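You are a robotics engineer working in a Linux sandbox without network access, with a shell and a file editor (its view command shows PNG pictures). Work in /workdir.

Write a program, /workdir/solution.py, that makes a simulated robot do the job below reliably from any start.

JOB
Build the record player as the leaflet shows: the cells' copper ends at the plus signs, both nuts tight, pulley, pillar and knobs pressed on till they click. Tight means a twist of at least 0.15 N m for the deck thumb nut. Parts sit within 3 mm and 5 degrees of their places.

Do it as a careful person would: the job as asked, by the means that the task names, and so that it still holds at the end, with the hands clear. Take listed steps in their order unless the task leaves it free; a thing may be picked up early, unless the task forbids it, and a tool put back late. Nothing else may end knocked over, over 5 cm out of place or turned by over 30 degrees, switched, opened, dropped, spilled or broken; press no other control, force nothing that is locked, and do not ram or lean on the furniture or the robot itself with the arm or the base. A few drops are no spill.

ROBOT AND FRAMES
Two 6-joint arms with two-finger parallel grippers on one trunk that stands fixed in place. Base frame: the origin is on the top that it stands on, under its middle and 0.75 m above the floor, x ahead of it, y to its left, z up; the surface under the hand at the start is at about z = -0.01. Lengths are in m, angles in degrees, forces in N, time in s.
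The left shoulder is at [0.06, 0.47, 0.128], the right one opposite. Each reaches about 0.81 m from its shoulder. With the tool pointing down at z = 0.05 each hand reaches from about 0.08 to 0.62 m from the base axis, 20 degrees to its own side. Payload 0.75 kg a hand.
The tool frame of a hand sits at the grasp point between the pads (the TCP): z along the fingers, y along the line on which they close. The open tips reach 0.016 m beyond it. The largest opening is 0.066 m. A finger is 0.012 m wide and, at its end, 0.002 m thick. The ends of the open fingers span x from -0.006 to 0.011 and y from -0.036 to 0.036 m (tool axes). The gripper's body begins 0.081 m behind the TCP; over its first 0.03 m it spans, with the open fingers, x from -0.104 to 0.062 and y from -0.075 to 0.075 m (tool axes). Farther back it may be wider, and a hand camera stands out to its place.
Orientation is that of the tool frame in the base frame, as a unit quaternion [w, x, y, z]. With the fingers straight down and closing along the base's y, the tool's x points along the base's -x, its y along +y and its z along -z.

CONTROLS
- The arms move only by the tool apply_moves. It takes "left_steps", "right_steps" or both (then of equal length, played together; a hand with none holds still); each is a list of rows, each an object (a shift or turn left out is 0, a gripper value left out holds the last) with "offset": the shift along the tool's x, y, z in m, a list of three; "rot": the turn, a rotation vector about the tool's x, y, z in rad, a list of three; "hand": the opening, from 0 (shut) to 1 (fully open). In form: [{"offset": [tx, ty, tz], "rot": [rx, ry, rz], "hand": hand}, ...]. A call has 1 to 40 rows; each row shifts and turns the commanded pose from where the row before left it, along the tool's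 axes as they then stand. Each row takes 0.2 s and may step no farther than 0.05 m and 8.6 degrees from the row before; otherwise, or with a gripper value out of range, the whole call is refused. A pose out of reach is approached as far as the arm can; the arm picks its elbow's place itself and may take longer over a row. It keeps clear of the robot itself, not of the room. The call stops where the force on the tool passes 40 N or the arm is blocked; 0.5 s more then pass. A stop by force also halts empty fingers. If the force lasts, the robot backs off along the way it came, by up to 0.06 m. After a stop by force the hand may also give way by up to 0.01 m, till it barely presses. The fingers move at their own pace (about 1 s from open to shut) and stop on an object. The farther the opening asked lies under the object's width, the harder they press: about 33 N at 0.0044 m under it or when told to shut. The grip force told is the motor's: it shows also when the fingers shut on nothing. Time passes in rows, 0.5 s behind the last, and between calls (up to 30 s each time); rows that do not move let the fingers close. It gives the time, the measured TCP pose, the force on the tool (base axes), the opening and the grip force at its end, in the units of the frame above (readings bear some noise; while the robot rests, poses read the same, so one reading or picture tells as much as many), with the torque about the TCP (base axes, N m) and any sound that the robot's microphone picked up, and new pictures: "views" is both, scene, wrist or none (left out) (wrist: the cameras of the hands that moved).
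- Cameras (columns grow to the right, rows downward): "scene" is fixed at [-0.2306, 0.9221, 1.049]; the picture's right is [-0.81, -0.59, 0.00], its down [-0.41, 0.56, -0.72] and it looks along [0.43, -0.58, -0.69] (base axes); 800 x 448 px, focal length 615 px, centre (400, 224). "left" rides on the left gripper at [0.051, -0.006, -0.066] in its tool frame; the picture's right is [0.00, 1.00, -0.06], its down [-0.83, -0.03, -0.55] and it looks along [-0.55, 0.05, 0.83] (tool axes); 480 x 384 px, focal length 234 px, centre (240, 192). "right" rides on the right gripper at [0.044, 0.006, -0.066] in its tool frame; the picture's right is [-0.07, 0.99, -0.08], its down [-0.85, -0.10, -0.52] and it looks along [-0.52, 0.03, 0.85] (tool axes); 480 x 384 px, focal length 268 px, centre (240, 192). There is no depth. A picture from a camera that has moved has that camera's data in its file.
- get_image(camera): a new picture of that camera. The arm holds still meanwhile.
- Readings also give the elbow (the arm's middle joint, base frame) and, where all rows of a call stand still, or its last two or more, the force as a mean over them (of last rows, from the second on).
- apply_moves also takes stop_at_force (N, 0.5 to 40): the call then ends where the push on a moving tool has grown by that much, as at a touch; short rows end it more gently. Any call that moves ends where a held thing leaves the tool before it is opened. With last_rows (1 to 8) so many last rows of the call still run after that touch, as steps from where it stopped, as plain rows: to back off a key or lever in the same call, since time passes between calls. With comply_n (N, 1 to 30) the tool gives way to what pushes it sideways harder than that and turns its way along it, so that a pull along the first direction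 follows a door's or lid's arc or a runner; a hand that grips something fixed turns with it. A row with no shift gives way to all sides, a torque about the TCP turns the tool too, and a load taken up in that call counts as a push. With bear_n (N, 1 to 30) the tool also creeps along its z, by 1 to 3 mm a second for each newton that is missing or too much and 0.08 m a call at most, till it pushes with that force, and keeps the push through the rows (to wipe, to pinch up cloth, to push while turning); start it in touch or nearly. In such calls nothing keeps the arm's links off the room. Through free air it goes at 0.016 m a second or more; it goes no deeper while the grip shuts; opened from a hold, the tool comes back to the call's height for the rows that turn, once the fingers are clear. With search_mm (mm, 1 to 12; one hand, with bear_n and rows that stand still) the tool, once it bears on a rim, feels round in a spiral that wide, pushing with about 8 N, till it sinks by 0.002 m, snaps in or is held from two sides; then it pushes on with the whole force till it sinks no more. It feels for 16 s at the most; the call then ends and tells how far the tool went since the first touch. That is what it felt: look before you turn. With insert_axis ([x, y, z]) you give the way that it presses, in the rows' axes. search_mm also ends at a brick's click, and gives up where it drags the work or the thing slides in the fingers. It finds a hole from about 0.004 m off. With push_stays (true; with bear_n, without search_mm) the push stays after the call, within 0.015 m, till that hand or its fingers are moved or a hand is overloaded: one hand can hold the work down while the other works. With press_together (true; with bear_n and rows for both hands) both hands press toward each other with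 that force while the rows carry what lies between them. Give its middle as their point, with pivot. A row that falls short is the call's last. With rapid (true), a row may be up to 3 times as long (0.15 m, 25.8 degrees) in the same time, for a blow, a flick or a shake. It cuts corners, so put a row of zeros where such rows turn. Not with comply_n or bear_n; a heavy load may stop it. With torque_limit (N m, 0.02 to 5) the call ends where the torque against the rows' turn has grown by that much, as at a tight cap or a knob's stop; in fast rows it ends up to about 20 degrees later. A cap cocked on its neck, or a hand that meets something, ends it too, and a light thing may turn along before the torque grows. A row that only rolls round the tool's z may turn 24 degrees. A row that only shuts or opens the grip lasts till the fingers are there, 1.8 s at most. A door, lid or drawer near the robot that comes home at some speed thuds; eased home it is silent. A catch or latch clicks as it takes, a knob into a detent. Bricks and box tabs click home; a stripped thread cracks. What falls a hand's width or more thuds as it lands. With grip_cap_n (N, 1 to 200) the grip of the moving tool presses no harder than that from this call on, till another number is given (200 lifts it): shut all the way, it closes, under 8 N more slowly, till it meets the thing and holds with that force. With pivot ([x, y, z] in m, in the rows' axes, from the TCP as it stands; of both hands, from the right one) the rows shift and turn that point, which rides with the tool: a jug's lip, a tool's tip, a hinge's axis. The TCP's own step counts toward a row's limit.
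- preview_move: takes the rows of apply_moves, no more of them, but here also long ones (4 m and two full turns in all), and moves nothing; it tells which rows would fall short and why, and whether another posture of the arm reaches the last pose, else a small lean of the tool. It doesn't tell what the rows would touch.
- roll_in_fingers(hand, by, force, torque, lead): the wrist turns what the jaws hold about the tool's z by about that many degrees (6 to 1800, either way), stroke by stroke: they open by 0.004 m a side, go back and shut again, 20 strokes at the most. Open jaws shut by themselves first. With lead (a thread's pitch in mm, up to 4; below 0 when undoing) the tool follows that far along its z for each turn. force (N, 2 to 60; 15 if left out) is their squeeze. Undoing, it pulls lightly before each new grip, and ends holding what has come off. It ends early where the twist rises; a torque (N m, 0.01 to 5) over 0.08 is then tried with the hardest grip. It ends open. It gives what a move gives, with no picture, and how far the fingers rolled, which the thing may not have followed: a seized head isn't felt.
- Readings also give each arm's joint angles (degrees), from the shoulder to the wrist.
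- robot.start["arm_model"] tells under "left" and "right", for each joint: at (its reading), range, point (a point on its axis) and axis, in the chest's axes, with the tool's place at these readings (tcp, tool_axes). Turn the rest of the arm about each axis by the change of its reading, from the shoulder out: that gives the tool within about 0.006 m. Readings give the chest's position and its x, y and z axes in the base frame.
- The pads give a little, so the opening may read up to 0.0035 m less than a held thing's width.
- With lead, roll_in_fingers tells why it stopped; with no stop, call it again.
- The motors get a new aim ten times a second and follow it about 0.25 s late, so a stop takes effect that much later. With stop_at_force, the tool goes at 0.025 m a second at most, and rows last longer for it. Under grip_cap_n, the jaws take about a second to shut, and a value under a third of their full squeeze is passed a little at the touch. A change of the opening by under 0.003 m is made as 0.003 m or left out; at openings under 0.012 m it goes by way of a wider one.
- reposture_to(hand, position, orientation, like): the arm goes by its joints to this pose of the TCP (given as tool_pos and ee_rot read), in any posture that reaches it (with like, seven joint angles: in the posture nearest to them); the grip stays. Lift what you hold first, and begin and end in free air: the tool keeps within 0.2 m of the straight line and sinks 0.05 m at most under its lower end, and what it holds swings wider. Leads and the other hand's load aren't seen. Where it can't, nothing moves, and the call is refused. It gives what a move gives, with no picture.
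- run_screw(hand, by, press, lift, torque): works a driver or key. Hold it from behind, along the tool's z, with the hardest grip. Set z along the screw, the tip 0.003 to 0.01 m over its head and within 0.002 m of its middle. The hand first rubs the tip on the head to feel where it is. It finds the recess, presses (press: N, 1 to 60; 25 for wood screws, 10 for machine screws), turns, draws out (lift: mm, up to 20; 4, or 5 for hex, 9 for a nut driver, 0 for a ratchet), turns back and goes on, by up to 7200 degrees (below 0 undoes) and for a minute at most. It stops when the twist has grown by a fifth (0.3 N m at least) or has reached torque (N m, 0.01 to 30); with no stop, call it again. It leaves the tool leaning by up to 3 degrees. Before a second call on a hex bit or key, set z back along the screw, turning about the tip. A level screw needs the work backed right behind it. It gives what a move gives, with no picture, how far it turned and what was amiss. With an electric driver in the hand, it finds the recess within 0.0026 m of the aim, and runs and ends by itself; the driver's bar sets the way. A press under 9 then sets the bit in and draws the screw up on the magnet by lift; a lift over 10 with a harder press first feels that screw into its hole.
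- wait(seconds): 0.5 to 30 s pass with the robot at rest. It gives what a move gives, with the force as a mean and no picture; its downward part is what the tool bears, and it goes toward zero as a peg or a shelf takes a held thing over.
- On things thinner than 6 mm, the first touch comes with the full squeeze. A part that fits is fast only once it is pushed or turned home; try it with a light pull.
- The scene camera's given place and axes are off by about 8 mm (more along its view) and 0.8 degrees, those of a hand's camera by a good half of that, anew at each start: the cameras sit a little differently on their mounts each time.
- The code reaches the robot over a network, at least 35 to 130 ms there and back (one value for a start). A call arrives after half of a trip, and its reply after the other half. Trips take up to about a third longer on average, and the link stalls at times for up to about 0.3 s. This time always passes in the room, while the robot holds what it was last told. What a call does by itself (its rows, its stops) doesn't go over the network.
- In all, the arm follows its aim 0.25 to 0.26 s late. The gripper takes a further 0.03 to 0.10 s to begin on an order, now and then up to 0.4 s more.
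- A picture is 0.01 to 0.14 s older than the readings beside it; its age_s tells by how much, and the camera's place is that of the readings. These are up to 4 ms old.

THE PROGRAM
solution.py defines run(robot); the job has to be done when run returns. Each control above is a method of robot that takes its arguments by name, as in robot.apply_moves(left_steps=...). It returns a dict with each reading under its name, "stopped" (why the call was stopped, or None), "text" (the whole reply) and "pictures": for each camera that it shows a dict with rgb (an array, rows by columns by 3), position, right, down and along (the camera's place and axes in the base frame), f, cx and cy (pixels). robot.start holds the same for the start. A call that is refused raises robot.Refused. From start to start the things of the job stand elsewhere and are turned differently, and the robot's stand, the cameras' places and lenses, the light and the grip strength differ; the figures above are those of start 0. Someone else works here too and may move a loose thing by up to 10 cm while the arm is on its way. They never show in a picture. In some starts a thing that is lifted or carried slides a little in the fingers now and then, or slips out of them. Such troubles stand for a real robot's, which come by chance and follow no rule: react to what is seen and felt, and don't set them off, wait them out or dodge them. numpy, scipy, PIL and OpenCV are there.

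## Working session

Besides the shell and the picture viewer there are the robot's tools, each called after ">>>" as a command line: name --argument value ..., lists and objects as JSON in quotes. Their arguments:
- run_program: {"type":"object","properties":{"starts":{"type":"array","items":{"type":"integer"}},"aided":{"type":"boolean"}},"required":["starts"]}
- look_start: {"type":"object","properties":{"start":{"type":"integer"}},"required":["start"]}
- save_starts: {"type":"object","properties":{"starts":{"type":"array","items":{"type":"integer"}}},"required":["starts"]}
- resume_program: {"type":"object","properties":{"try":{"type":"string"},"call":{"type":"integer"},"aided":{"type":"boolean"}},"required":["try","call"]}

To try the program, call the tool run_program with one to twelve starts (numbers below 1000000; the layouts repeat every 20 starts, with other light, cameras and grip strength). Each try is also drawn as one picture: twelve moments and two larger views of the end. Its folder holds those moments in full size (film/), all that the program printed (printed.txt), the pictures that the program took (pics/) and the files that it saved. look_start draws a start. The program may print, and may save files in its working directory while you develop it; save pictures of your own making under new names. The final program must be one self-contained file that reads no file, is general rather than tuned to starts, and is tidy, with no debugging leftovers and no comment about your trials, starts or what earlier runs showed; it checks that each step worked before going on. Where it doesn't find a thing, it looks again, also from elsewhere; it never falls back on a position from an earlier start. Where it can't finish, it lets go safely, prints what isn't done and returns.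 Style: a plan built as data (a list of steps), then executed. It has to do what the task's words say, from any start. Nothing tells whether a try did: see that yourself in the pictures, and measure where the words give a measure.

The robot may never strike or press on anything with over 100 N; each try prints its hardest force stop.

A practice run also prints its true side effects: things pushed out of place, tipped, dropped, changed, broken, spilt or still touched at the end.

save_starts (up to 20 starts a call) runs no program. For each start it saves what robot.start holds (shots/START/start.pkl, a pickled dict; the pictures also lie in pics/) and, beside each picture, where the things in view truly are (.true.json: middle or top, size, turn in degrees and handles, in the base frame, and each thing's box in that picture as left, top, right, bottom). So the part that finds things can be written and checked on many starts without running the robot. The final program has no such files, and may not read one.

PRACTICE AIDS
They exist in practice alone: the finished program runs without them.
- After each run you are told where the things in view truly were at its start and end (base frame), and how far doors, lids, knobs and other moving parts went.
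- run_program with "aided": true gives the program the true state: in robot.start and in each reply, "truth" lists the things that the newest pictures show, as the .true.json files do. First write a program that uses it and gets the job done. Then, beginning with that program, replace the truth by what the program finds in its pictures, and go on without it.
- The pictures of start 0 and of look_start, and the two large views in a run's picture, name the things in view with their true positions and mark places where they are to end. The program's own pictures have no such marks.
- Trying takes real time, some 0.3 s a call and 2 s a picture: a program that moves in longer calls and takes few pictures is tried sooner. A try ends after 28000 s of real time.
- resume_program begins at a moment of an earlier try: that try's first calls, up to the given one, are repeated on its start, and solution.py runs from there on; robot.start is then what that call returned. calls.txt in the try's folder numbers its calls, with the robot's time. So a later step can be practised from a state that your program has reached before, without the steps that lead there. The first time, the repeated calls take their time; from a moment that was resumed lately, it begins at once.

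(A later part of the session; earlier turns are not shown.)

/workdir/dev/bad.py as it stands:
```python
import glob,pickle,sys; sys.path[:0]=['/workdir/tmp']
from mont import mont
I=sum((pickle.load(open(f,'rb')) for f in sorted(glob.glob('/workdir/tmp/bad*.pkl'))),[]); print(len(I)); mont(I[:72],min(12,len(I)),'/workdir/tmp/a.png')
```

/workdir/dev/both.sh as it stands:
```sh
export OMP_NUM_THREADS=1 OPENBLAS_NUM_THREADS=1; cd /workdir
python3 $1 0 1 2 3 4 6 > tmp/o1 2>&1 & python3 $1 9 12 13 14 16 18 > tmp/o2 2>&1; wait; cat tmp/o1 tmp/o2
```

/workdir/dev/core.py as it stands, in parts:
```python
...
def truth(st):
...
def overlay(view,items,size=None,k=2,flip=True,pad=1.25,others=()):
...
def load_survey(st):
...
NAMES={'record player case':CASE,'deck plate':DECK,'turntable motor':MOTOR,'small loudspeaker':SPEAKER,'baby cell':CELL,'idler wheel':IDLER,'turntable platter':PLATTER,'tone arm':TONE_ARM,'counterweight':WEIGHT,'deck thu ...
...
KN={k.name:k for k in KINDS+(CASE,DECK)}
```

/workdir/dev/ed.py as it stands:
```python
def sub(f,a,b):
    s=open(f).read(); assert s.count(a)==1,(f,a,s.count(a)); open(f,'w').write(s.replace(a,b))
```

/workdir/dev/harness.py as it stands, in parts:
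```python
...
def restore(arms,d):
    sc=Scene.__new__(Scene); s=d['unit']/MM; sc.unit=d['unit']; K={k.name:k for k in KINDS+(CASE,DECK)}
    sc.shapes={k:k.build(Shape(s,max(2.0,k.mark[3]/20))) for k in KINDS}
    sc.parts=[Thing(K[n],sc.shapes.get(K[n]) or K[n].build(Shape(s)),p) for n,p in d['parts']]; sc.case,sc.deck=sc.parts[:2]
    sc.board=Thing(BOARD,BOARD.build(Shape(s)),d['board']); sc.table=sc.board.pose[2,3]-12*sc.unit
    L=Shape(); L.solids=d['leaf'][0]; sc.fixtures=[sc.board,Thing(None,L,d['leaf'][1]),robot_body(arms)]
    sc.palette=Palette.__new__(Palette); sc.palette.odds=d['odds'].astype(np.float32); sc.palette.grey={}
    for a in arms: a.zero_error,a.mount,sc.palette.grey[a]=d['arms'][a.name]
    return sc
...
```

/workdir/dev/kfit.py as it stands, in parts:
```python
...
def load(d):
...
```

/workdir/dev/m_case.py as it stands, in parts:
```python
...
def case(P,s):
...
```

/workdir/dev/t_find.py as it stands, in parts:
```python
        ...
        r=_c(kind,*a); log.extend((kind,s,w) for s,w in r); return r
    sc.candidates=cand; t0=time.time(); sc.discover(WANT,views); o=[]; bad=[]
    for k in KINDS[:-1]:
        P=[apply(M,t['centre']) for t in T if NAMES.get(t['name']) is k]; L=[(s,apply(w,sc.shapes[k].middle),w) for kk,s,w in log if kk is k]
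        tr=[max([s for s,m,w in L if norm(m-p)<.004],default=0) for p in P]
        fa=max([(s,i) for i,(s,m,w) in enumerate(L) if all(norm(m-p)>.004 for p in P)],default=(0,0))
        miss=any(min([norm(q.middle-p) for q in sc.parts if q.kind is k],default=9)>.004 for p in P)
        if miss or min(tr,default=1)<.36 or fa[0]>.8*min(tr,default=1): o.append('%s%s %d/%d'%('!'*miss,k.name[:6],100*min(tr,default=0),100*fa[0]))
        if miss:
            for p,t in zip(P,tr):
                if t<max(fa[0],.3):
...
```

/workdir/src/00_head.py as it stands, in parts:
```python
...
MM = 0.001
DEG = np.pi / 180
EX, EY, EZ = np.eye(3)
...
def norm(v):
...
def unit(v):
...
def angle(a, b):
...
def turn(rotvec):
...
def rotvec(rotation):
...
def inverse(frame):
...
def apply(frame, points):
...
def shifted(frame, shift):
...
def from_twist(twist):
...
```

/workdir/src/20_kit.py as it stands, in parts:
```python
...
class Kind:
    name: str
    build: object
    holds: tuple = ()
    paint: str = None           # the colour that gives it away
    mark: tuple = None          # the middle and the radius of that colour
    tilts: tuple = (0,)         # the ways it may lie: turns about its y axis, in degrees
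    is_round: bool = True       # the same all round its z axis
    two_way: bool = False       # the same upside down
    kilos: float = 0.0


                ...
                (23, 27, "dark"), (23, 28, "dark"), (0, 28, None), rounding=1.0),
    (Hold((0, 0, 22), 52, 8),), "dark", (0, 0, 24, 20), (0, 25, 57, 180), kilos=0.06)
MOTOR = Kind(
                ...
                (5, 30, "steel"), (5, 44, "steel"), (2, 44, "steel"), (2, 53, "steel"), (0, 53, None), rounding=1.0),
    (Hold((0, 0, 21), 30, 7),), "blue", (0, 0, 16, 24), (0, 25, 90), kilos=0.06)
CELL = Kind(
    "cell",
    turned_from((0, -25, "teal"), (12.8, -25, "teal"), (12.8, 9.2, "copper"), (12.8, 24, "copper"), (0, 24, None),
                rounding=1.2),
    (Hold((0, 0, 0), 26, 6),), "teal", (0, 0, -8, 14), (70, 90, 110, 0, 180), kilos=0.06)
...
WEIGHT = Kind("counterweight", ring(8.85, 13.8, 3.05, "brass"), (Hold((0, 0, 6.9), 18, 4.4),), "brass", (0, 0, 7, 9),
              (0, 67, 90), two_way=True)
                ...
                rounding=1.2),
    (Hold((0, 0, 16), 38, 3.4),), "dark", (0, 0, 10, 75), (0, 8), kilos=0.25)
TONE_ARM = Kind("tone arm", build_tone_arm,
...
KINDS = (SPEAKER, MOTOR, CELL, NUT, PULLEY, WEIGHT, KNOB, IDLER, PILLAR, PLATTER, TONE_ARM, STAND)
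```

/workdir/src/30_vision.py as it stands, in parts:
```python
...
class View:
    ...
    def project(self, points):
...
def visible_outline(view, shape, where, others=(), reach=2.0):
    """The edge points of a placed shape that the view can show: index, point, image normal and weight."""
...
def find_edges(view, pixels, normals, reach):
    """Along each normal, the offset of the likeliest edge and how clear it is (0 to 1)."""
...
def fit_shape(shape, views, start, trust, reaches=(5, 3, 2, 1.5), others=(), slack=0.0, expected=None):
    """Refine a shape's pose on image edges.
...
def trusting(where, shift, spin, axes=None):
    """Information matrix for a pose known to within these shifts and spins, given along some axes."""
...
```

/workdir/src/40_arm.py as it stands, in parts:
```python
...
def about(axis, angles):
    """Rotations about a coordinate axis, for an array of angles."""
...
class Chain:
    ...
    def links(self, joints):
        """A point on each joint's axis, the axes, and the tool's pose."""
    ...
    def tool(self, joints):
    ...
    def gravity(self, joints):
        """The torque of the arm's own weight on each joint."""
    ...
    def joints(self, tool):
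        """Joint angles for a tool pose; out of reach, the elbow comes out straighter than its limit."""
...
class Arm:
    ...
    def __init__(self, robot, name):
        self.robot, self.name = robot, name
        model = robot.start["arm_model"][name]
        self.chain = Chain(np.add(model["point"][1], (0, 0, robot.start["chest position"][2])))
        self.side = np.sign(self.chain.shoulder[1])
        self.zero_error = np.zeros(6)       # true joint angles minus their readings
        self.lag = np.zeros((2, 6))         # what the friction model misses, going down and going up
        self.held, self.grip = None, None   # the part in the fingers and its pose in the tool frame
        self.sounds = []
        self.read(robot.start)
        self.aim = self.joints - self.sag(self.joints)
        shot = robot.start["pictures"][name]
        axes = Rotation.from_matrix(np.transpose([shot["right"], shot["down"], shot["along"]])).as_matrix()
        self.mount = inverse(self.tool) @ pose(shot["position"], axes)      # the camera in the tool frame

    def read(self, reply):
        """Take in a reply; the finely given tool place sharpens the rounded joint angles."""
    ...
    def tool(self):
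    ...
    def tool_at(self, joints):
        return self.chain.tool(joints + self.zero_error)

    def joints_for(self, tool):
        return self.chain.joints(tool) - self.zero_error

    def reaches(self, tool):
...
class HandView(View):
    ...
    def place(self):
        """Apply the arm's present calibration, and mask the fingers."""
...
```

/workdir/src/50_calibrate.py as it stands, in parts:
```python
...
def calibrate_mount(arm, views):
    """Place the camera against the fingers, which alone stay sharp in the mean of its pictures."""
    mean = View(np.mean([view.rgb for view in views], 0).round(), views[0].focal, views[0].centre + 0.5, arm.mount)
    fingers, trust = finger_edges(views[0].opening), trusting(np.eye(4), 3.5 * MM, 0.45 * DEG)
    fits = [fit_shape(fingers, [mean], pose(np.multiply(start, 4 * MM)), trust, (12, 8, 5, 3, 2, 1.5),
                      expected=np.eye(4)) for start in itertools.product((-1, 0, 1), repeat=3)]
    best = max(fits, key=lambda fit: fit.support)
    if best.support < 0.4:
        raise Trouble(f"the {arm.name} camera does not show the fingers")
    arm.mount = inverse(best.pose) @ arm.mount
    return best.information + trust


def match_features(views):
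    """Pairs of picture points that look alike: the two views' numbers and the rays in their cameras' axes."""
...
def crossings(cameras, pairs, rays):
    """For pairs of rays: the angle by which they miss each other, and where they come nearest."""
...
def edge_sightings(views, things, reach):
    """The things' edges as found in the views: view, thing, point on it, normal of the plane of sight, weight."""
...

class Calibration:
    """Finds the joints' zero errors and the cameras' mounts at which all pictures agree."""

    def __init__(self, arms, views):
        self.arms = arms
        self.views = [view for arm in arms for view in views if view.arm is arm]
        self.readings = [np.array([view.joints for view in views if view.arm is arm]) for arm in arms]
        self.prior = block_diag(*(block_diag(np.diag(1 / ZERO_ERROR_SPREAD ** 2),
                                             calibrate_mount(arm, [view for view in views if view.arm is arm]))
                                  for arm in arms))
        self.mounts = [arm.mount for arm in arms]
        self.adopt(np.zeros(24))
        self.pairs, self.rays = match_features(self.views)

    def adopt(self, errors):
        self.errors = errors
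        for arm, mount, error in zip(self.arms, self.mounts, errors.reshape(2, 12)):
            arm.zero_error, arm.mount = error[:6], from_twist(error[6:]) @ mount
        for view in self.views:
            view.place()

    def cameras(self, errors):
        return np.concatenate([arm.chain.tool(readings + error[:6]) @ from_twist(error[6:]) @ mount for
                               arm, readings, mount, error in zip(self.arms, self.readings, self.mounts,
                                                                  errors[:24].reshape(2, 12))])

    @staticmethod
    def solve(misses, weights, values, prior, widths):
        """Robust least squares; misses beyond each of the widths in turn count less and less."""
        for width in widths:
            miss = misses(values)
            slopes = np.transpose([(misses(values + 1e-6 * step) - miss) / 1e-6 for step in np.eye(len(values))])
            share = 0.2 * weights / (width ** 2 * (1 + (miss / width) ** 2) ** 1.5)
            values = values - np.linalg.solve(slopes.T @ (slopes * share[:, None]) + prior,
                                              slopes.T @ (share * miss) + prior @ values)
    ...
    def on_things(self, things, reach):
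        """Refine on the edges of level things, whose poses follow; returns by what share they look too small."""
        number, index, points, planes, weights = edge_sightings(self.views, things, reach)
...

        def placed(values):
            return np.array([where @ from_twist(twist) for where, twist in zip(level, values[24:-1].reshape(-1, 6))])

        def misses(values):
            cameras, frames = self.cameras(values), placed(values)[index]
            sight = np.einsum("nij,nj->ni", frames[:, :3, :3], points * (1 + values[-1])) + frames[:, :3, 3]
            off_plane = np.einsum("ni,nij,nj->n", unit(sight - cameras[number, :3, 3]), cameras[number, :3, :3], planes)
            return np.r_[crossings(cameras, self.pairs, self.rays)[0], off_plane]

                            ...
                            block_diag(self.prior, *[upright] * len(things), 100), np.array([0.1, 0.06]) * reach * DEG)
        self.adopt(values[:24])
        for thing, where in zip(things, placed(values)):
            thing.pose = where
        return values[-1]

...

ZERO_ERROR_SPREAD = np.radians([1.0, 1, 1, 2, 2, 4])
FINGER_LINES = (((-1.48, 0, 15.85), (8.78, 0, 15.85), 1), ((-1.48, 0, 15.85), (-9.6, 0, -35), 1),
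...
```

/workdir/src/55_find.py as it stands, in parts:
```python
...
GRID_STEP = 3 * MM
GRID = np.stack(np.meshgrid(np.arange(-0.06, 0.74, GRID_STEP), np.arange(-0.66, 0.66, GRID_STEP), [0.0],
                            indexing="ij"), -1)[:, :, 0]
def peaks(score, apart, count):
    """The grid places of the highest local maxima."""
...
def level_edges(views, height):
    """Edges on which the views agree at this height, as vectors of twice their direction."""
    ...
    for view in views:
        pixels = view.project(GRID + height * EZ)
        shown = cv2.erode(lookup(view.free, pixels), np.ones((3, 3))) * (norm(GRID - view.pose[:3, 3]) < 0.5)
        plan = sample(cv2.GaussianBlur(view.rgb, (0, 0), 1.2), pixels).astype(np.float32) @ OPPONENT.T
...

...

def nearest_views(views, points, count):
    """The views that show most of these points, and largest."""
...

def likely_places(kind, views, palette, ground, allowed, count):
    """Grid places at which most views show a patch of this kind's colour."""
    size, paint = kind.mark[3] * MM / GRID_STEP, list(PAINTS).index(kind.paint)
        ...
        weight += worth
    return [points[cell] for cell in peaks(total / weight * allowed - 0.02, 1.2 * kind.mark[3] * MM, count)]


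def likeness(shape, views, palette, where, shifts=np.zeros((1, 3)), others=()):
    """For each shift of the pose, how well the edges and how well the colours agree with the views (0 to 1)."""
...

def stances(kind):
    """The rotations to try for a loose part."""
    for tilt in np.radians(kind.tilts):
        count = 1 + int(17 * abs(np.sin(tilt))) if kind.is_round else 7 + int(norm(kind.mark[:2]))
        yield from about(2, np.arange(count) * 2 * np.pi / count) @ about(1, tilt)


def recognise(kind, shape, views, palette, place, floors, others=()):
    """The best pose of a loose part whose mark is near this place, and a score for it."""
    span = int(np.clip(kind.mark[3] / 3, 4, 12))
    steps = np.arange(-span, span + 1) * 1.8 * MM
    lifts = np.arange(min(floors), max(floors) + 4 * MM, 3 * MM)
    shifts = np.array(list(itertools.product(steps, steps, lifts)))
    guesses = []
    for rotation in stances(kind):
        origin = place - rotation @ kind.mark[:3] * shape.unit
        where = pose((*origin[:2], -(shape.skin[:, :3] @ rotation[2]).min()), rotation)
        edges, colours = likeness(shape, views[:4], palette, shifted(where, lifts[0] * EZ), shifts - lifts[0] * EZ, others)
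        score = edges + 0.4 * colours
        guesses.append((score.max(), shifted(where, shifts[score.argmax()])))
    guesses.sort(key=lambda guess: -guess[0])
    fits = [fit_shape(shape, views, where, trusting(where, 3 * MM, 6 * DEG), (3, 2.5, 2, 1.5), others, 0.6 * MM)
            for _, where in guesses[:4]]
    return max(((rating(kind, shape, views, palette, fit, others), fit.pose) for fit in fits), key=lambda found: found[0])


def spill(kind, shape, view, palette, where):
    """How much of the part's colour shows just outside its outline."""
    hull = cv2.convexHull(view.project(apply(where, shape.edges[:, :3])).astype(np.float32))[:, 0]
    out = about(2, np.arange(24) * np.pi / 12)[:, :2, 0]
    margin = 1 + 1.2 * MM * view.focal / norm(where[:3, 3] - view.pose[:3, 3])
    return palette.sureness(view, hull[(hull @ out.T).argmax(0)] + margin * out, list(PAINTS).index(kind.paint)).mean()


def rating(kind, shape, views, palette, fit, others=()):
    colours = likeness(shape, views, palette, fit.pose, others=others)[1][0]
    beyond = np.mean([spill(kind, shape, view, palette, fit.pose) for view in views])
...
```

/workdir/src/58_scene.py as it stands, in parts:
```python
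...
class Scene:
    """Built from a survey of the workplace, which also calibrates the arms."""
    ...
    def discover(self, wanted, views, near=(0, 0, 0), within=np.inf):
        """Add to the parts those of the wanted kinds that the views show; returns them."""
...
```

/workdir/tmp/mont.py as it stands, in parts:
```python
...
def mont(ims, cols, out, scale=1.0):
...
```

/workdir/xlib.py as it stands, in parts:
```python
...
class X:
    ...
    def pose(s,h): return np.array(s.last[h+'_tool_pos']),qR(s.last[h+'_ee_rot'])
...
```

View /workdir/tmp/a.png

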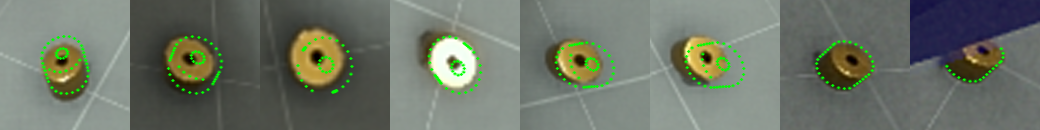

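```bash
cd /workdir && cat >> dev/core.py <<'E'
def misfits(views,plates):
    out=[]
    for v in views:
        o=[]
        for th in plates:
            i,p,n,w=visible_outline(v,th.shape,th.pose,[x for x in plates[:2] if x is not th],5)
            if len(p)>8:
                off,cl=find_edges(v,v.project(apply(th.pose,p)),n,5); o.append((n,off,cl*w))
        x=np.zeros(2)
        if o:
            n,off,w=(np.concatenate(c) for c in zip(*o))
            for k in range(6):
                W=w/(1+((off-n@x)/1)**2)**2; x=np.linalg.solve(n.T@(n*W[:,None])+np.eye(2)*.3,n.T@(W*off))
        out.append(norm(x))
    return np.array(out)
E
cat > dev/t_mis.py <<'E'
exec(open('/workdir/dev/core.py').read()); exec(open('/workdir/dev/harness.py').read())
for st in map(int,sys.argv[1:]):
    rb,arms,views=load_survey(st); m0={h:a.mount for h,a in arms.items()}; m1={}
    for h,a in arms.items(): calibrate_mount(a,[v for v in views if v.arm is a]); m1[h]=a.mount
    sc=restore(list(arms.values()),pickle.load(open(f'/workdir/tmp/scene{st}.pkl','rb')))
    for v in views: v.place()
    m=misfits(views,(sc.case,sc.deck,sc.board)).reshape(2,-1)
    for (h,a),r in zip(arms.items(),m): print(st,h[0],'%.1f %.1f'%(np.median(r),np.sort(r)[-2]),'fingers',((m1[h]-m0[h])[:3,3]/MM).round(1),(rotvec(m1[h][:3,:3]@m0[h][:3,:3].T)/DEG).round(1),'then',((a.mount-m1[h])[:3,3]/MM).round(1),'zero',(a.zero_error/DEG).round(1))
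E
bash dev/both.sh dev/t_mis.py
```

```text
0 l 0.4 0.8 fingers [-6.9  2.9  4.6] [ 0.2 -0.8  0.3] then [-0.3 -0.4 -0.3] zero [ 1.7 -0.6  0.2 -2.3  1.7 -4.7]
0 r 1.0 3.1 fingers [ 1.3 -0.7 -2.9] [-0.6 -1.  -0.4] then [-0.2  0.4 -0.1] zero [ 0.2 -0.2 -0.6  2.2 -1.2 -1.2]
1 l 0.3 0.6 fingers [  6.9   0.  -12.7] [ 0.4 -0.2  0.2] then [ 0.2 -0.4  0.2] zero [-0.   0.  -0.5 -1.  -1.8 -0.1]
1 r 0.6 1.4 fingers [-1.  -3.1  1.9] [-0.8 -0.4 -0.9] then [-0.3  0.7 -0.2] zero [-0.  -0.1  0.3 -1.2 -1.1 -0.1]
2 l 0.4 1.2 fingers [ 5.5  3.3 -8.6] [0.1 0.7 0.8] then [ 0.4 -0.6  0.4] zero [ 1.3  0.2 -0.4 -4.3 -1.1  1.1]
2 r 0.6 1.3 fingers [-0.8 -3.4  0.7] [-0.4 -0.3  0.1] then [-0.3  0.2 -0.2] zero [ 0.4  0.6 -0.5 -1.6 -0.7 -1.8]
3 l 0.5 0.8 fingers [ 4.3  1.4 -7.3] [0.9 0.9 0.4] then [ 0.6 -0.8  0.9] zero [ 0.5  0.1 -0.4 -1.7 -0.2 -1.8]
3 r 0.4 0.9 fingers [-1.1 -3.7 -2.1] [-0.5 -0.4 -0.1] then [-0.1  0.9  0.1] zero [-0.4  0.3 -0.1  0.3  0.1  1.8]
4 l 0.4 0.8 fingers [ 1.   0.3 -7.5] [0.4 0.3 0.1] then [ 0.2 -0.8  0.3] zero [-0.5 -0.2 -0.   0.5 -1.6  3.7]
4 r 0.4 0.8 fingers [ 1.5  3.2 -2.3] [-0.7  0.2  0.2] then [0.1 0.6 0.2] zero [-1.6 -0.3 -0.2  3.4  0.9  1. ]
6 l 0.4 1.4 fingers [1.7 0.3 0. ] [0.8 1.  0.2] then [ 0.5 -0.5  0.7] zero [-1.3  0.6 -0.3  2.1 -1.  -1.1]
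6 r 0.5 1.1 fingers [-1.5  2.9 -4.6] [-0.5 -0.4 -0.4] then [0.2 0.6 0.3] zero [-0.8  0.2  0.5  0.4  1.2 -0.3]
9 l 0.9 1.7 fingers [-5.9  0.  -3.6] [ 0.5 -0.6 -0.4] then [-0.2 -0.4  1.2] zero [ 0.5  0.2  0.   0.6 -0.2 -0. ]
9 r 0.2 0.6 fingers [ 5.2 -0.1 -0.5] [-0.1  0.4 -0.4] then [0.1 0.  0.1] zero [ 0.3  0.  -0.1  1.2 -3.3 -0.3]
12 l 0.2 0.7 fingers [ 1.3  0.7 -4.4] [-0.3  0.3 -0.7] then [ 0.5 -0.   0.4] zero [-1.1  0.4 -0.3  1.2 -0.5  0.8]
12 r 0.4 1.1 fingers [ 1.2 -1.3 -2.1] [-0.2 -0.5 -0.3] then [-0.3  0.  -0.2] zero [ 0.6  0.1  0.5 -3.3  1.2  2.9]
13 l 0.3 1.5 fingers [ 0.3 -1.6  3.2] [ 0.4 -0.1  0.6] then [-0.4 -0.9 -0.1] zero [-0.9  0.1 -0.1  1.9  0.8  4.8]
13 r 0.5 2.0 fingers [ 0.5 -4.6 -2.9] [-0.5 -1.2 -0.2] then [-0.4  0.4 -0.3] zero [-0.2 -0.   0.4  0.3  1.   3.6]
14 l 0.3 0.6 fingers [4.  1.2 1. ] [-0.2  0.6 -0. ] then [ 0.2 -0.5  0.4] zero [-2.5  0.4 -0.1  5.4 -0.9  3.4]
14 r 0.9 1.9 fingers [-0.5  0.1  1.3] [ 0.1 -0.2 -0.1] then [-0.2 -0.4 -0.1] zero [-0.4 -0.3  0.5 -1.1  2.4  1.9]
16 l 0.3 0.8 fingers [ 3.7  4.5 -0.9] [ 0.3  0.7 -0.1] then [ 0.3 -0.3  0.4] zero [-0.2  0.4 -0.4  0.9 -0.2  0.1]
16 r 0.5 1.0 fingers [ 2.  -2.2 -0.3] [-0.3 -0.3 -0.5] then [0.1 0.3 0.1] zero [-1.3  0.2 -0.2  4.1 -0.5  1.3]
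18 l 0.3 0.6 fingers [-8.3  0.3  5.6] [ 0.3 -0.8  0.1] then [-0.2 -0.3 -0.2] zero [-0.9 -0.1 -0.1  2.7  0.9  2.2]
18 r 0.9 2.4 fingers [-7.4 -0.3  7.6] [-0.6 -1.5  0.4] then [-0.5  0.6 -0.3] zero [ 0.1 -0.1  0.5  0.6 -0.4  2.3]
```

```bash
cd /workdir && cat > dev/t_terms.py <<'E'
exec(open('/workdir/dev/core.py').read()); exec(open('/workdir/dev/harness.py').read())
for st in map(int,sys.argv[1:]):
    rb,arms,views=load_survey(st); A=list(arms.values())
    sc=restore(A,pickle.load(open(f'/workdir/tmp/scene{st}.pkl','rb')))
    for v in views: v.place()
    pairs,rays=match_features(views); plates=(sc.case,sc.deck,sc.board)
    number,index,points,planes,weights=edge_sightings(views,plates,4)
    Q=np.array([v.joints for v in views]).reshape(2,-1,6); way=np.sign(np.diff(Q,axis=1,prepend=Q[:,:1])); G=np.array([[a.chain.gravity(q) for q in qs] for a,qs in zip(A,Q)])
    terms={'base':range(12),'gain':range(12,18),'lash':range(18,24),'flex':range(25,29),'stand':range(30,36),'focal':[36],'links':range(37,39),'sin':range(39,51)}
    N=51
    def misses(x):
        C=[]
        for a,q,w,g,e in zip(A,Q,way,G,x[:2*N].reshape(2,N)):
            qq=q+e[:6]+e[12:18]*(q-q.mean(0))+e[18:24]*w+e[24:30]*(g-g.mean(0))+e[39:45]*np.sin(q)+e[45:51]*np.cos(q)
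            P,_,T=a.chain.links(qq+a.zero_error); T[:,:3,3]+=e[37]*(P[:,2]-P[:,1])+e[38]*(P[:,3]-P[:,2])
            C.append(from_twist(e[30:36])@T@from_twist(e[6:12])@a.mount)
        C=np.concatenate(C); f=np.repeat(1+x[[36,N+36]],len(C)//2); S=np.c_[np.ones((len(f),2)),f]
        F=np.array([p.pose@from_twist(t*(1,1,1,0,0,1)) for p,t in zip(plates,x[2*N:-1].reshape(-1,6))])[index]
        sight=np.einsum('nij,nj->ni',F[:,:3,:3],points*(1+x[-1]))+F[:,:3,3]
        return np.r_[crossings(C,pairs,unit(rays*S[pairs]))[0],np.einsum('ni,nij,nj->n',unit(sight-C[number,:3,3]),C[number,:3,:3],unit(planes/S[number]))]
    n=2*N+19; m0=misses(np.zeros(n)); J=np.transpose([(misses(1e-6*e)-m0)/1e-6 for e in np.eye(n)]); W=np.r_[np.full(len(pairs),.5),weights]
    def fit(names):
        c=[i+k for nm in names for i in terms[nm] for k in(0,N)]+list(range(2*N,n)); Jc=J[:,c]; x=np.zeros(len(c))
        for w in np.array([.5,.4,.3,.2,.2,.15,.12,.12])*DEG:
            m=m0+Jc@x; s=.2*W/(w*w*(1+(m/w)**2)**1.5); x=-np.linalg.solve(Jc.T@(Jc*s[:,None])+np.eye(len(c))/.03**2,Jc.T@(s*m0))
        m=m0+Jc@x; X=np.zeros(n); X[c]=x
        return np.sum(W*np.log1p((np.minimum(abs(m),DEG)/(.08*DEG))**2))/W.sum(),X
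    b,X=fit(['base']); print(st,'%.3f %.3f'%(np.sum(W*np.log1p((np.minimum(abs(m0),DEG)/(.08*DEG))**2))/W.sum(),b),' '.join('%s %.3f'%(k,fit(['base',k])[0]-b) for k in list(terms)[1:]))
    print('  base r',X[N:N+6]/DEG,X[N+6:N+9]/MM,X[N+9:N+12]/DEG)
    c,X=fit(['base','gain','lash','flex','focal']); print('  all %.3f'%c)
    for e in X[:2*N].reshape(2,N): print('  gain%',e[12:18]*100,'lash',e[18:24]/DEG,'flex',e[25:29]/DEG,'f%% %.2f'%(e[36]*100))
E
export OMP_NUM_THREADS=1 OPENBLAS_NUM_THREADS=1; (python3 dev/t_terms.py 0 13 9 > tmp/o1 2>&1 & python3 dev/t_terms.py 18 14 4 > tmp/o2 2>&1; wait; cat tmp/o1 tmp/o2)
```

```text
0 1.985 1.830 gain -0.061 lash -0.016 flex -0.027 stand -0.110 focal -0.002 links -0.063 sin -0.073
  base r [ 0.02 -0.05  0.08  0.06 -0.21  0.03] [-0.08 -0.48  2.53] [0.25 0.33 0.03]
  all 1.735
  gain% [-0.12 -1.03 -0.54 -0.28 -0.44  0.09] lash [-0.01 -0.04 -0.03 -0.   -0.   -0.01] flex [ 0.07 -0.14 -0.56 -0.66] f% -0.11
  gain% [ 0.04 -0.87 -0.52  0.75  0.41 -0.06] lash [-0.04 -0.16 -0.09 -0.03  0.02  0.09] flex [ 0.05 -0.15  0.68  0.44] f% 0.06
13 2.067 1.892 gain -0.013 lash -0.020 flex -0.006 stand -0.038 focal -0.001 links -0.005 sin -0.035
  base r [-0.04 -0.01  0.16  0.07 -0.29  0.01] [-0.13  0.54 -0.02] [0.24 0.39 0.01]
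  all 1.855
  gain% [ 0.06 -0.48  0.06  0.06  0.05 -0.04] lash [-0.    0.06  0.03 -0.01 -0.01  0.  ] flex [ 0.05 -0.17  0.01  0.24] f% -0.11
  gain% [-0.01 -2.89 -0.06  0.86  0.25 -0.03] lash [-0.    0.02  0.   -0.02 -0.01  0.01] flex [ 0.26 -0.67  0.11  0.64] f% 0.06
9 1.765 1.473 gain -0.022 lash -0.005 flex -0.015 stand -0.036 focal -0.002 links -0.003 sin -0.034
  base r [-0.07  0.05  0.09 -0.   -0.09 -0.  ] [-0.12  0.1  -0.15] [ 0.02 -0.01 -0.  ]
  all 1.432
  gain% [-0.02  1.27 -0.13 -0.29 -0.5   0.01] lash [ 0.    0.01  0.   -0.   -0.   -0.01] flex [-0.14  0.28  0.28 -0.33] f% 0.41
  gain% [-0.07  2.06 -0.07  1.43  0.75 -0.02] lash [-0.01 -0.02 -0.01 -0.01 -0.   -0.02] flex [-0.22  0.08  0.82  0.72] f% -0.09
18 2.039 1.775 gain -0.024 lash -0.012 flex -0.025 stand -0.034 focal -0.002 links -0.024 sin -0.033
  base r [-0.05  0.03 -0.46 -0.02  0.14  0.1 ] [-0.84  0.71  1.53] [0.26 0.86 0.1 ]
  all 1.738
  gain% [ 0.09  0.99  0.21 -0.01  0.17 -0.04] lash [-0.01 -0.01 -0.01 -0.   -0.01  0.05] flex [-0.08 -0.08  0.    0.58] f% 0.15
  gain% [-0.09 -0.82  0.15  0.46  0.36 -0.04] lash [ 0.   -0.   -0.01  0.   -0.01 -0.  ] flex [ 0.09 -0.23  0.35  0.73] f% 0.15
14 2.104 2.042 gain -0.037 lash -0.017 flex -0.029 stand -0.129 focal -0.000 links -0.042 sin -0.064
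  base r [ 0.   -0.02  0.08 -0.01 -0.11  0.04] [-0.97  0.63 -1.55] [-0.02  0.34  0.04]
  all 1.969
  gain% [-0.28  0.29 -0.06  0.54  0.1  -0.12] lash [-0.   -0.01 -0.02  0.   -0.    0.02] flex [-0.06 -0.29  0.53  0.54] f% -0.02
  gain% [ 0.03  4.59  0.66 -0.08  0.2  -0.09] lash [-0.01  0.    0.02  0.01  0.   -0.  ] flex [-0.42  1.28  0.55 -0.48] f% -0.06
4 1.832 1.767 gain -0.036 lash -0.008 flex -0.037 stand -0.053 focal -0.002 links -0.027 sin -0.045
  base r [ 0.02 -0.07 -0.07  0.03  0.12 -0.  ] [ 0.31 -0.06  0.91] [ 0.1  -0.14 -0.  ]
  all 1.703
  gain% [-0.17  1.24 -0.28 -0.38 -0.67  0.02] lash [ 0.02  0.    0.02  0.02  0.02 -0.02] flex [-0.14  0.01  0.23 -0.49] f% 0.28
  gain% [ 0.02  0.49 -0.13  0.28  0.37  0.08] lash [-0.01 -0.04 -0.02 -0.01 -0.02  0.01] flex [-0.04  0.12  0.05 -0.16] f% -0.02
```

```bash
cd /workdir && python3 - <<'E'
s=open('dev/t_terms.py').read()
i=s.index("    b,X=fit(['base'])")
s=s[:i]+'''    def report(X):
        m=misses(X); nf=len(pairs); inl=abs(m[:nf])<.6*DEG; arm=pairs//18; o=[]
        for k in(0,2,1): o.append(np.median(abs(m[:nf][inl&(arm.sum(1)==k)]))/DEG)
        r=[]
        for v in range(36):
            k=number==v; nn,off,w=planes[k,:2],m[nf:][k]/DEG,weights[k]*5; x=np.zeros(2)
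            for _ in range(6): Wv=w/(1+((off-nn@x)/.25)**2)**2; x=np.linalg.solve(nn.T@(nn*Wv[:,None])+np.eye(2)*.3,nn.T@(Wv*off))
            r.append(norm(x))
        r=np.reshape(r,(2,-1)); return 'feat %.3f %.3f x%.3f'%tuple(o)+' views %.2f %.2f | %.2f %.2f'%(np.median(r[0]),np.sort(r[0])[-2],np.median(r[1]),np.sort(r[1])[-2])
    print(st,'now ',report(np.zeros(n)))
    for names in (['base'],['base','stand'],list(terms)):
        c,X=fit(names); print('  ',names[-1],'%.3f'%c,report(X),'scale %.2f'%(X[-1]*100))
        if names[-1]=='stand':
            for e in X[:2*N].reshape(2,N): print('       ',e[30:33]/MM,e[33:36]/DEG)
'''
open('dev/t_terms.py','w').write(s)
E
export OMP_NUM_THREADS=1 OPENBLAS_NUM_THREADS=1; (python3 dev/t_terms.py 0 13 9 > tmp/o1 2>&1 & python3 dev/t_terms.py 18 14 4 > tmp/o2 2>&1; wait; cat tmp/o1 tmp/o2)
```

```text
0 now  feat 0.069 0.106 x0.061 views 0.07 0.16 | 0.17 0.60
   base 1.830 feat 0.053 0.057 x0.040 views 0.05 0.11 | 0.14 0.20 scale 0.09
   stand 1.720 feat 0.041 0.037 x0.029 views 0.04 0.07 | 0.04 0.35 scale 0.48
        [-0.07  2.18  5.91] [-0.21 -0.15  0.  ]
        [-1.23 -3.37  2.23] [0.2  0.43 0.11]
   sin 1.692 feat 0.040 0.034 x0.030 views 0.03 0.05 | 0.06 0.14 scale -0.03
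13 now  feat 0.066 0.067 x0.079 views 0.07 0.18 | 0.11 0.38
   base 1.892 feat 0.054 0.049 x0.041 views 0.04 0.18 | 0.05 0.11 scale 0.06
   stand 1.854 feat 0.053 0.045 x0.037 views 0.04 0.22 | 0.03 0.07 scale 0.06
        [ 0.21 -0.31 -0.05] [ 0.16 -0.09  0.04]
        [-0.41  0.43  1.01] [ 0.04 -0.38 -0.07]
   sin 1.817 feat 0.047 0.033 x0.027 views 0.02 0.09 | 0.03 0.05 scale -0.02
9 now  feat 0.109 0.053 x0.074 views 0.17 0.31 | 0.05 0.14
   base 1.473 feat 0.047 0.056 x0.043 views 0.04 0.10 | 0.05 0.12 scale 0.03
   stand 1.438 feat 0.047 0.051 x0.037 views 0.03 0.08 | 0.05 0.14 scale 0.01
        [-0.59  0.26  1.29] [0.01 0.23 0.  ]
        [ 0.14  0.21 -0.6 ] [-0.05 -0.17 -0.02]
   sin 1.392 feat 0.041 0.036 x0.034 views 0.03 0.06 | 0.02 0.07 scale -0.26
18 now  feat 0.055 0.107 x0.076 views 0.06 0.13 | 0.20 0.64
   base 1.775 feat 0.056 0.037 x0.036 views 0.06 0.16 | 0.04 0.18 scale 0.14
   stand 1.740 feat 0.051 0.035 x0.033 views 0.05 0.14 | 0.04 0.20 scale 0.01
        [ 0.39 -0.92 -0.17] [ 0.17 -0.1   0.07]
        [-1.22  1.73  0.64] [ 0.02 -0.13 -0.14]
   sin 1.708 feat 0.041 0.033 x0.028 views 0.05 0.11 | 0.03 0.20 scale 0.15
14 now  feat 0.053 0.083 x0.058 views 0.07 0.15 | 0.13 0.36
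   base 2.042 feat 0.041 0.077 x0.056 views 0.05 0.12 | 0.07 0.20 scale -0.01
   stand 1.912 feat 0.038 0.053 x0.041 views 0.05 0.08 | 0.06 0.11 scale -0.15
        [ 0.61 -1.51 -2.91] [ 0.45 -0.1   0.05]
        [-0.77  1.72 -0.69] [-0.39  0.86 -0.03]
   sin 1.864 feat 0.035 0.041 x0.030 views 0.03 0.06 | 0.02 0.17 scale -0.29
4 now  feat 0.074 0.061 x0.056 views 0.07 0.12 | 0.08 0.16
   base 1.767 feat 0.061 0.050 x0.046 views 0.05 0.11 | 0.04 0.14 scale -0.02
   stand 1.713 feat 0.056 0.038 x0.036 views 0.03 0.11 | 0.04 0.08 scale 0.19
        [-0.22  1.23 -0.86] [ 0.18  0.37 -0.02]
        [ 0.08 -1.49  4.19] [ 0.33 -0.06  0.03]
   sin 1.676 feat 0.039 0.036 x0.030 views 0.03 0.06 | 0.03 0.07 scale -0.10
```

```bash
cd /workdir && python3 - <<'E'
exec(open('/workdir/dev/ed.py').read())
f='src/40_arm.py'
sub(f,'''        self.zero_error = np.zeros(6)       # true joint angles minus their readings
''','''        self.zero_error = np.zeros(6)       # true joint angles minus their readings
        self.stand_error = self.wrist_error = np.eye(4)
''')
sub(f,'''        return self.chain.tool(joints + self.zero_error)
''','''        return self.stand_error @ self.chain.tool(joints + self.zero_error) @ self.wrist_error
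''')
sub(f,'''        return self.chain.joints(tool) - self.zero_error
''','''        return self.chain.joints(inverse(self.stand_error) @ tool @ inverse(self.wrist_error)) - self.zero_error
''')
f='src/50_calibrate.py'
sub(f,'''    arm.mount = inverse(best.pose) @ arm.mount
    return best.information + trust
''','''    arm.mount = inverse(best.pose) @ arm.mount
''')
s=open(f).read(); i=s.index('class Calibration'); j=s.index('    @staticmethod')
s=s[:i]+'''class Calibration:
    """Finds the errors of each arm's joint zeros, stand and wrist at which all pictures agree."""

    def __init__(self, arms, views):
        self.arms = arms
        self.views = [view for arm in arms for view in views if view.arm is arm]
        self.readings = [np.array([view.joints for view in views if view.arm is arm]) for arm in arms]
        self.prior = np.diag(np.tile(ERROR_SPREAD, 2) ** -2)
        for arm in arms:
            calibrate_mount(arm, [view for view in views if view.arm is arm])
        self.adopt(np.zeros(36))
        self.pairs, self.rays = match_features(self.views)

    def adopt(self, errors):
        self.errors = errors
        self.cameras(errors)
        for view in self.views:
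            view.place()

    def cameras(self, errors):
        """Give the arms these errors; returns where that puts the camera of each view."""
        for arm, (zero, stand, wrist) in zip(self.arms, errors[:36].reshape(2, 3, 6)):
            arm.zero_error, arm.stand_error, arm.wrist_error = zero, from_twist(stand), from_twist(wrist)
        return np.concatenate([arm.tool_at(readings) @ arm.mount for arm, readings in zip(self.arms, self.readings)])

'''+s[j:]
s=s.replace('values[24:-1]','values[36:-1]').replace('values[:24]','values[:36]').replace('ZERO_ERROR_SPREAD = np.radians([1.0, 1, 1, 2, 2, 4])','ERROR_SPREAD = np.r_[np.radians([1.0, 1, 1, 2, 2, 4]), np.repeat([1.5 * MM, 0.2 * DEG, 1.2 * MM, 0.6 * DEG], 3)]')
open(f,'w').write(s)

f='src/55_find.py'
sub(f,'''        pixels = view.project(GRID + height * EZ)
''','''        pixels = view.project(GRID + np.multiply.outer(height, EZ))
''')
sub(f,'''def nearest_views(''','''def circles(views, height, radius):
    """For each grid place, how well the views show a level circle round it."""
    reach = np.arange(-int(radius / GRID_STEP) - 2, int(radius / GRID_STEP) + 3)
    offset = reach[:, None] + 1j * reach
    band = np.exp(-(abs(offset) - radius / GRID_STEP) ** 2)
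    return ndimage.correlate(level_edges(views, height), band * np.exp(2j * np.angle(offset)) / band.sum()).real


def nearest_views(''')
s=open(f).read(); i=s.index('def stances'); j=s.index('def spill')
s=s[:i]+'''def stances(kind):
    """The rotations to try for a loose part, and for each whether it lies flat."""
    for tilt in kind.tilts:
        count = 1 + int(17 * abs(np.sin(tilt * DEG))) if kind.is_round else 7 + int(norm(kind.mark[:2]))
        for rotation in about(2, np.arange(count) * 2 * np.pi / count) @ about(1, tilt * DEG):
            yield rotation, tilt % 90 == 0


def resting(shape, rotation, place):
    """The pose at which a shape so turned has its origin over the place and its lowest point level with it."""
    return pose(place - (shape.edges[:, :3] @ rotation[2]).min() * EZ, rotation)


def recognise(kind, shape, views, palette, place, floors, others=()):
    """The best pose of a loose part whose mark is near this place, and a score for it."""
    span = int(np.clip(kind.mark[3] / 3, 4, 12))
    steps = np.arange(-span, span + 1) * 1.8 * MM
    guesses = {True: [], False: []}
    for rotation, flat in stances(kind):
        lifts = np.unique(floors) if flat else np.arange(min(floors), max(floors) + 2 * MM, 3 * MM)
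        shifts = np.array(list(itertools.product(steps, steps, lifts - lifts[0])))
        where = resting(shape, rotation, np.r_[(place - rotation @ kind.mark[:3] * shape.unit)[:2], lifts[0]])
        edges, colours = likeness(shape, views[:4], palette, where, shifts, others)
        score = edges + 0.4 * colours
        guesses[flat].append((score.max(), shifted(where, shifts[score.argmax()])))
    found = []
    for options, count, shift, spin, worth in ((guesses[True], 3, (3, 3, 1), (0.3, 0.3, 6), 1.0),
                                               (guesses[True] + guesses[False], 3, 3, 8, 0.85)):
        for _, where in sorted(options, key=lambda guess: -guess[0])[:count]:
            trust = trusting(where, np.multiply(shift, MM), np.radians(spin))
            fit = fit_shape(shape, views, where, trust, (4, 3, 2.5, 2, 1.5), others, 0.6 * MM)
            found.append((worth * rating(kind, shape, views, palette, fit, others), fit.pose))
    return max(found, key=lambda option: option[0])


'''+s[j:]
s=s.replace('''    return [points[cell] for cell in peaks(total / weight * allowed - 0.02, 1.2 * kind.mark[3] * MM, count)]
''','''    score = total / weight
    if kind.rim:
        score += 0.4 * circles(views, ground + kind.rim[1] * unit, kind.rim[0] * unit)
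    return [points[cell] for cell in peaks(score * allowed - 0.02, 1.2 * kind.mark[3] * MM, count)]
''').replace('def likely_places(kind, views, palette, ground, allowed, count):\n    """Grid places at which most views show a patch of this kind\'s colour."""','def likely_places(kind, unit, views, palette, ground, allowed, count):\n    """Grid places at which most views show this kind\'s colour or rim."""').replace('kind, unit, views','kind, scale, views').replace('kind.rim[1] * unit, kind.rim[0] * unit','kind.rim[1] * scale * MM, kind.rim[0] * scale * MM')
open(f,'w').write(s)
sub('src/58_scene.py','likely_places(kind, views,','likely_places(kind, self.unit / MM, views,')
f='src/20_kit.py'
sub(f,'''    kilos: float = 0.0
''','''    rim: tuple = None           # the radius and the height of a circle that shows from above
    kilos: float = 0.0
''')
sub(f,'(0, 25, 57, 180), kilos','(0, 25, 57, 180), rim=(25, 27), kilos')
sub(f,'(0, 25, 90), kilos','(0, 25, 90), rim=(15, 30), kilos')
sub(f,'(0, 8), kilos','(0, 8), rim=(76, 9), kilos')
sub('dev/harness.py','a.zero_error,a.mount,sc','a.zero_error,a.stand_error,a.wrist_error,a.mount,sc')
open('dev/harness.py','a').write('''def dump(sc,arms):
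    return dict(arms={a.name:(a.zero_error,a.stand_error,a.wrist_error,a.mount,sc.palette.grey[a]) for a in arms},unit=sc.unit,board=sc.board.pose,leaf=(sc.fixtures[1].shape.solids,sc.fixtures[1].pose),parts=[(p.kind.name,p.pose) for p in sc.parts],odds=sc.palette.odds.astype(np.float16))
''')
open('dev/t_scene.py','w').write('''exec(open('/workdir/dev/core.py').read()); exec(open('/workdir/dev/harness.py').read())
for st in map(int,sys.argv[1:]):
    rb,arms,views=load_survey(st); t0=time.time(); A=list(arms.values()); sc=Scene(A,views)
    m=misfits(views,(sc.case,sc.deck,sc.board)).reshape(2,-1); c=[t for t in truth(st) if t['name']=='record player case'][0]
    print(st,'%.0fs'%(time.time()-t0),*('%.1f %.1f |'%(np.median(r),np.sort(r)[-2]) for r in m),'size %.1f'%((280*sc.unit-c['size'][0])/MM),((sc.case.pose[:3,3]-np.r_[c['centre'][:2],c['foot_top_z'][0]])/MM).round(1))
    pickle.dump(dump(sc,A),open(f'/workdir/tmp/scene{st}.pkl','wb'))
''')
sub('dev/t_find.py',"o=[]; bad=[]\n","""o=[]; bad=[]
    X=[(np.array(t['centre']),q.middle) for t in T for q in sc.parts if NAMES.get(t['name']) is q.kind and q.kind in KINDS and norm(q.middle-apply(M,t['centre']))<.009]
    a,b=np.transpose(X,(1,0,2)); R=turn(EZ*np.angle(np.sum(((b-b.mean(0))@(1,1j,0))*((a-a.mean(0))@(1,-1j,0))))); M=pose(np.median(b-a@R.T,0),R)
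    for t in T:
        for q in sc.parts[2:]:
            if NAMES.get(t['name']) is q.kind and norm(q.middle-apply(M,t['centre']))<.004 and q.kind.is_round:
                tl=angle(q.pose[:3,2],EZ)/DEG; tl=abs(90-tl) if q.kind in(CELL,WEIGHT) else tl
                if abs(tl-t['tilt'])>5: o.append('tilt %s %d/%d'%(q.kind.name[:6],tl,t['tilt']))
""")
E
time bash dev/both.sh dev/t_scene.py
```

```text
0 15s 0.2 0.4 | 0.3 1.3 | size -0.5 [-0.   7.3 -0.3]
1 15s 0.3 0.6 | 0.2 0.4 | size -0.6 [ 5.1 -2.   0.6]
2 16s 0.2 0.7 | 0.3 0.6 | size -0.4 [ 4.2 -1.9  0.6]
3 15s 0.2 0.6 | 0.1 0.7 | size -0.4 [ 1.  -1.3 -0.7]
4 15s 0.2 0.4 | 0.2 0.4 | size -0.1 [ 2.  -0.8 -0.3]
6 14s 0.2 0.7 | 0.2 0.4 | size -0.4 [-2.2 -2.7  1. ]
9 16s 0.2 0.4 | 0.2 0.6 | size -0.1 [6.1 3.9 1.8]
12 16s 0.2 0.3 | 0.3 0.7 | size 0.4 [-1.7 -4.2  1.2]
13 15s 0.2 1.5 | 0.2 0.4 | size 0.3 [-4.6  0.2  0.8]
14 16s 0.2 0.5 | 0.3 0.9 | size 0.4 [-2.4 -1.3  1.8]
16 15s 0.2 0.5 | 0.2 0.9 | size 0.2 [1.6 1.8 0.5]
18 15s 0.2 0.4 | 0.2 0.4 | size -0.2 [-1.6  2.5  2.4]
real	1m33.320s
user	3m2.420s
sys	0m1.002s
```

```bash
cd /workdir && time bash dev/both.sh dev/t_find.py; python3 dev/bad.py
```

```text
0, 45s, 16, tilt cell 0/11, tilt cell 0/11, tilt counte 0/23
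1, 47s, 17
2, 47s, 17, tilt cell 0/11, tilt counte 0/23
3, 45s, 16, tilt cell 0/11, knob 49/44
4, 46s, 16, tilt cell 0/11, tilt cell 0/11, tilt counte 0/7
6, 51s, 16, tilt cell 0/12, tilt cell 0/11, knob 33/11
9, 44s, 16, knob 44/38
12, 48s, 17, tilt cell 0/11
13, 45s, 17, tilt cell 0/8, tilt cell 0/11, !tone a 0/36
14, 46s, 16, tilt cell 0/55, tilt cell 0/11, tilt counte 0/7
16, 46s, 17, knob 34/33
18, 50s, 16, tilt cell 0/11, counte 50/43, !knob 0/17
5
real	4m42.062s
user	9m17.374s
sys	0m0.960s
```

```bash
cd /workdir && cat > dev/t_kind.py <<'E'
exec(open('/workdir/dev/core.py').read()); exec(open('/workdir/dev/harness.py').read())
k=KN[sys.argv[1]]; I=[]
for st in map(int,sys.argv[2:]):
    rb,arms,views=load_survey(st); sc=restore(list(arms.values()),pickle.load(open(f'/workdir/tmp/scene{st}.pkl','rb')))
    for v in views: v.place()
    sc.parts=sc.parts[:2]; log=[]; _c=sc.candidates
    def cand(kind,*a):
        r=_c(kind,*a); log.extend(r); return r
    sc.candidates=cand; sc.discover([k,k],views); log.sort(key=lambda l:-l[0])
    for s,w in (log+log)[:6]:
        I+=[cv2.putText(overlay(v,[(sc.shapes[k],w)],120,pad=2),'%d: %d'%(st,s*100),(3,14),0,.5,(0,255,255)) for v in (nearest_views(views,w[:3,3],2)*2)[:2]]
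mont(I,12,'/workdir/tmp/a.png')
E
python3 dev/t_kind.py knob 3 9 16 18
```

```text
(no output)
```

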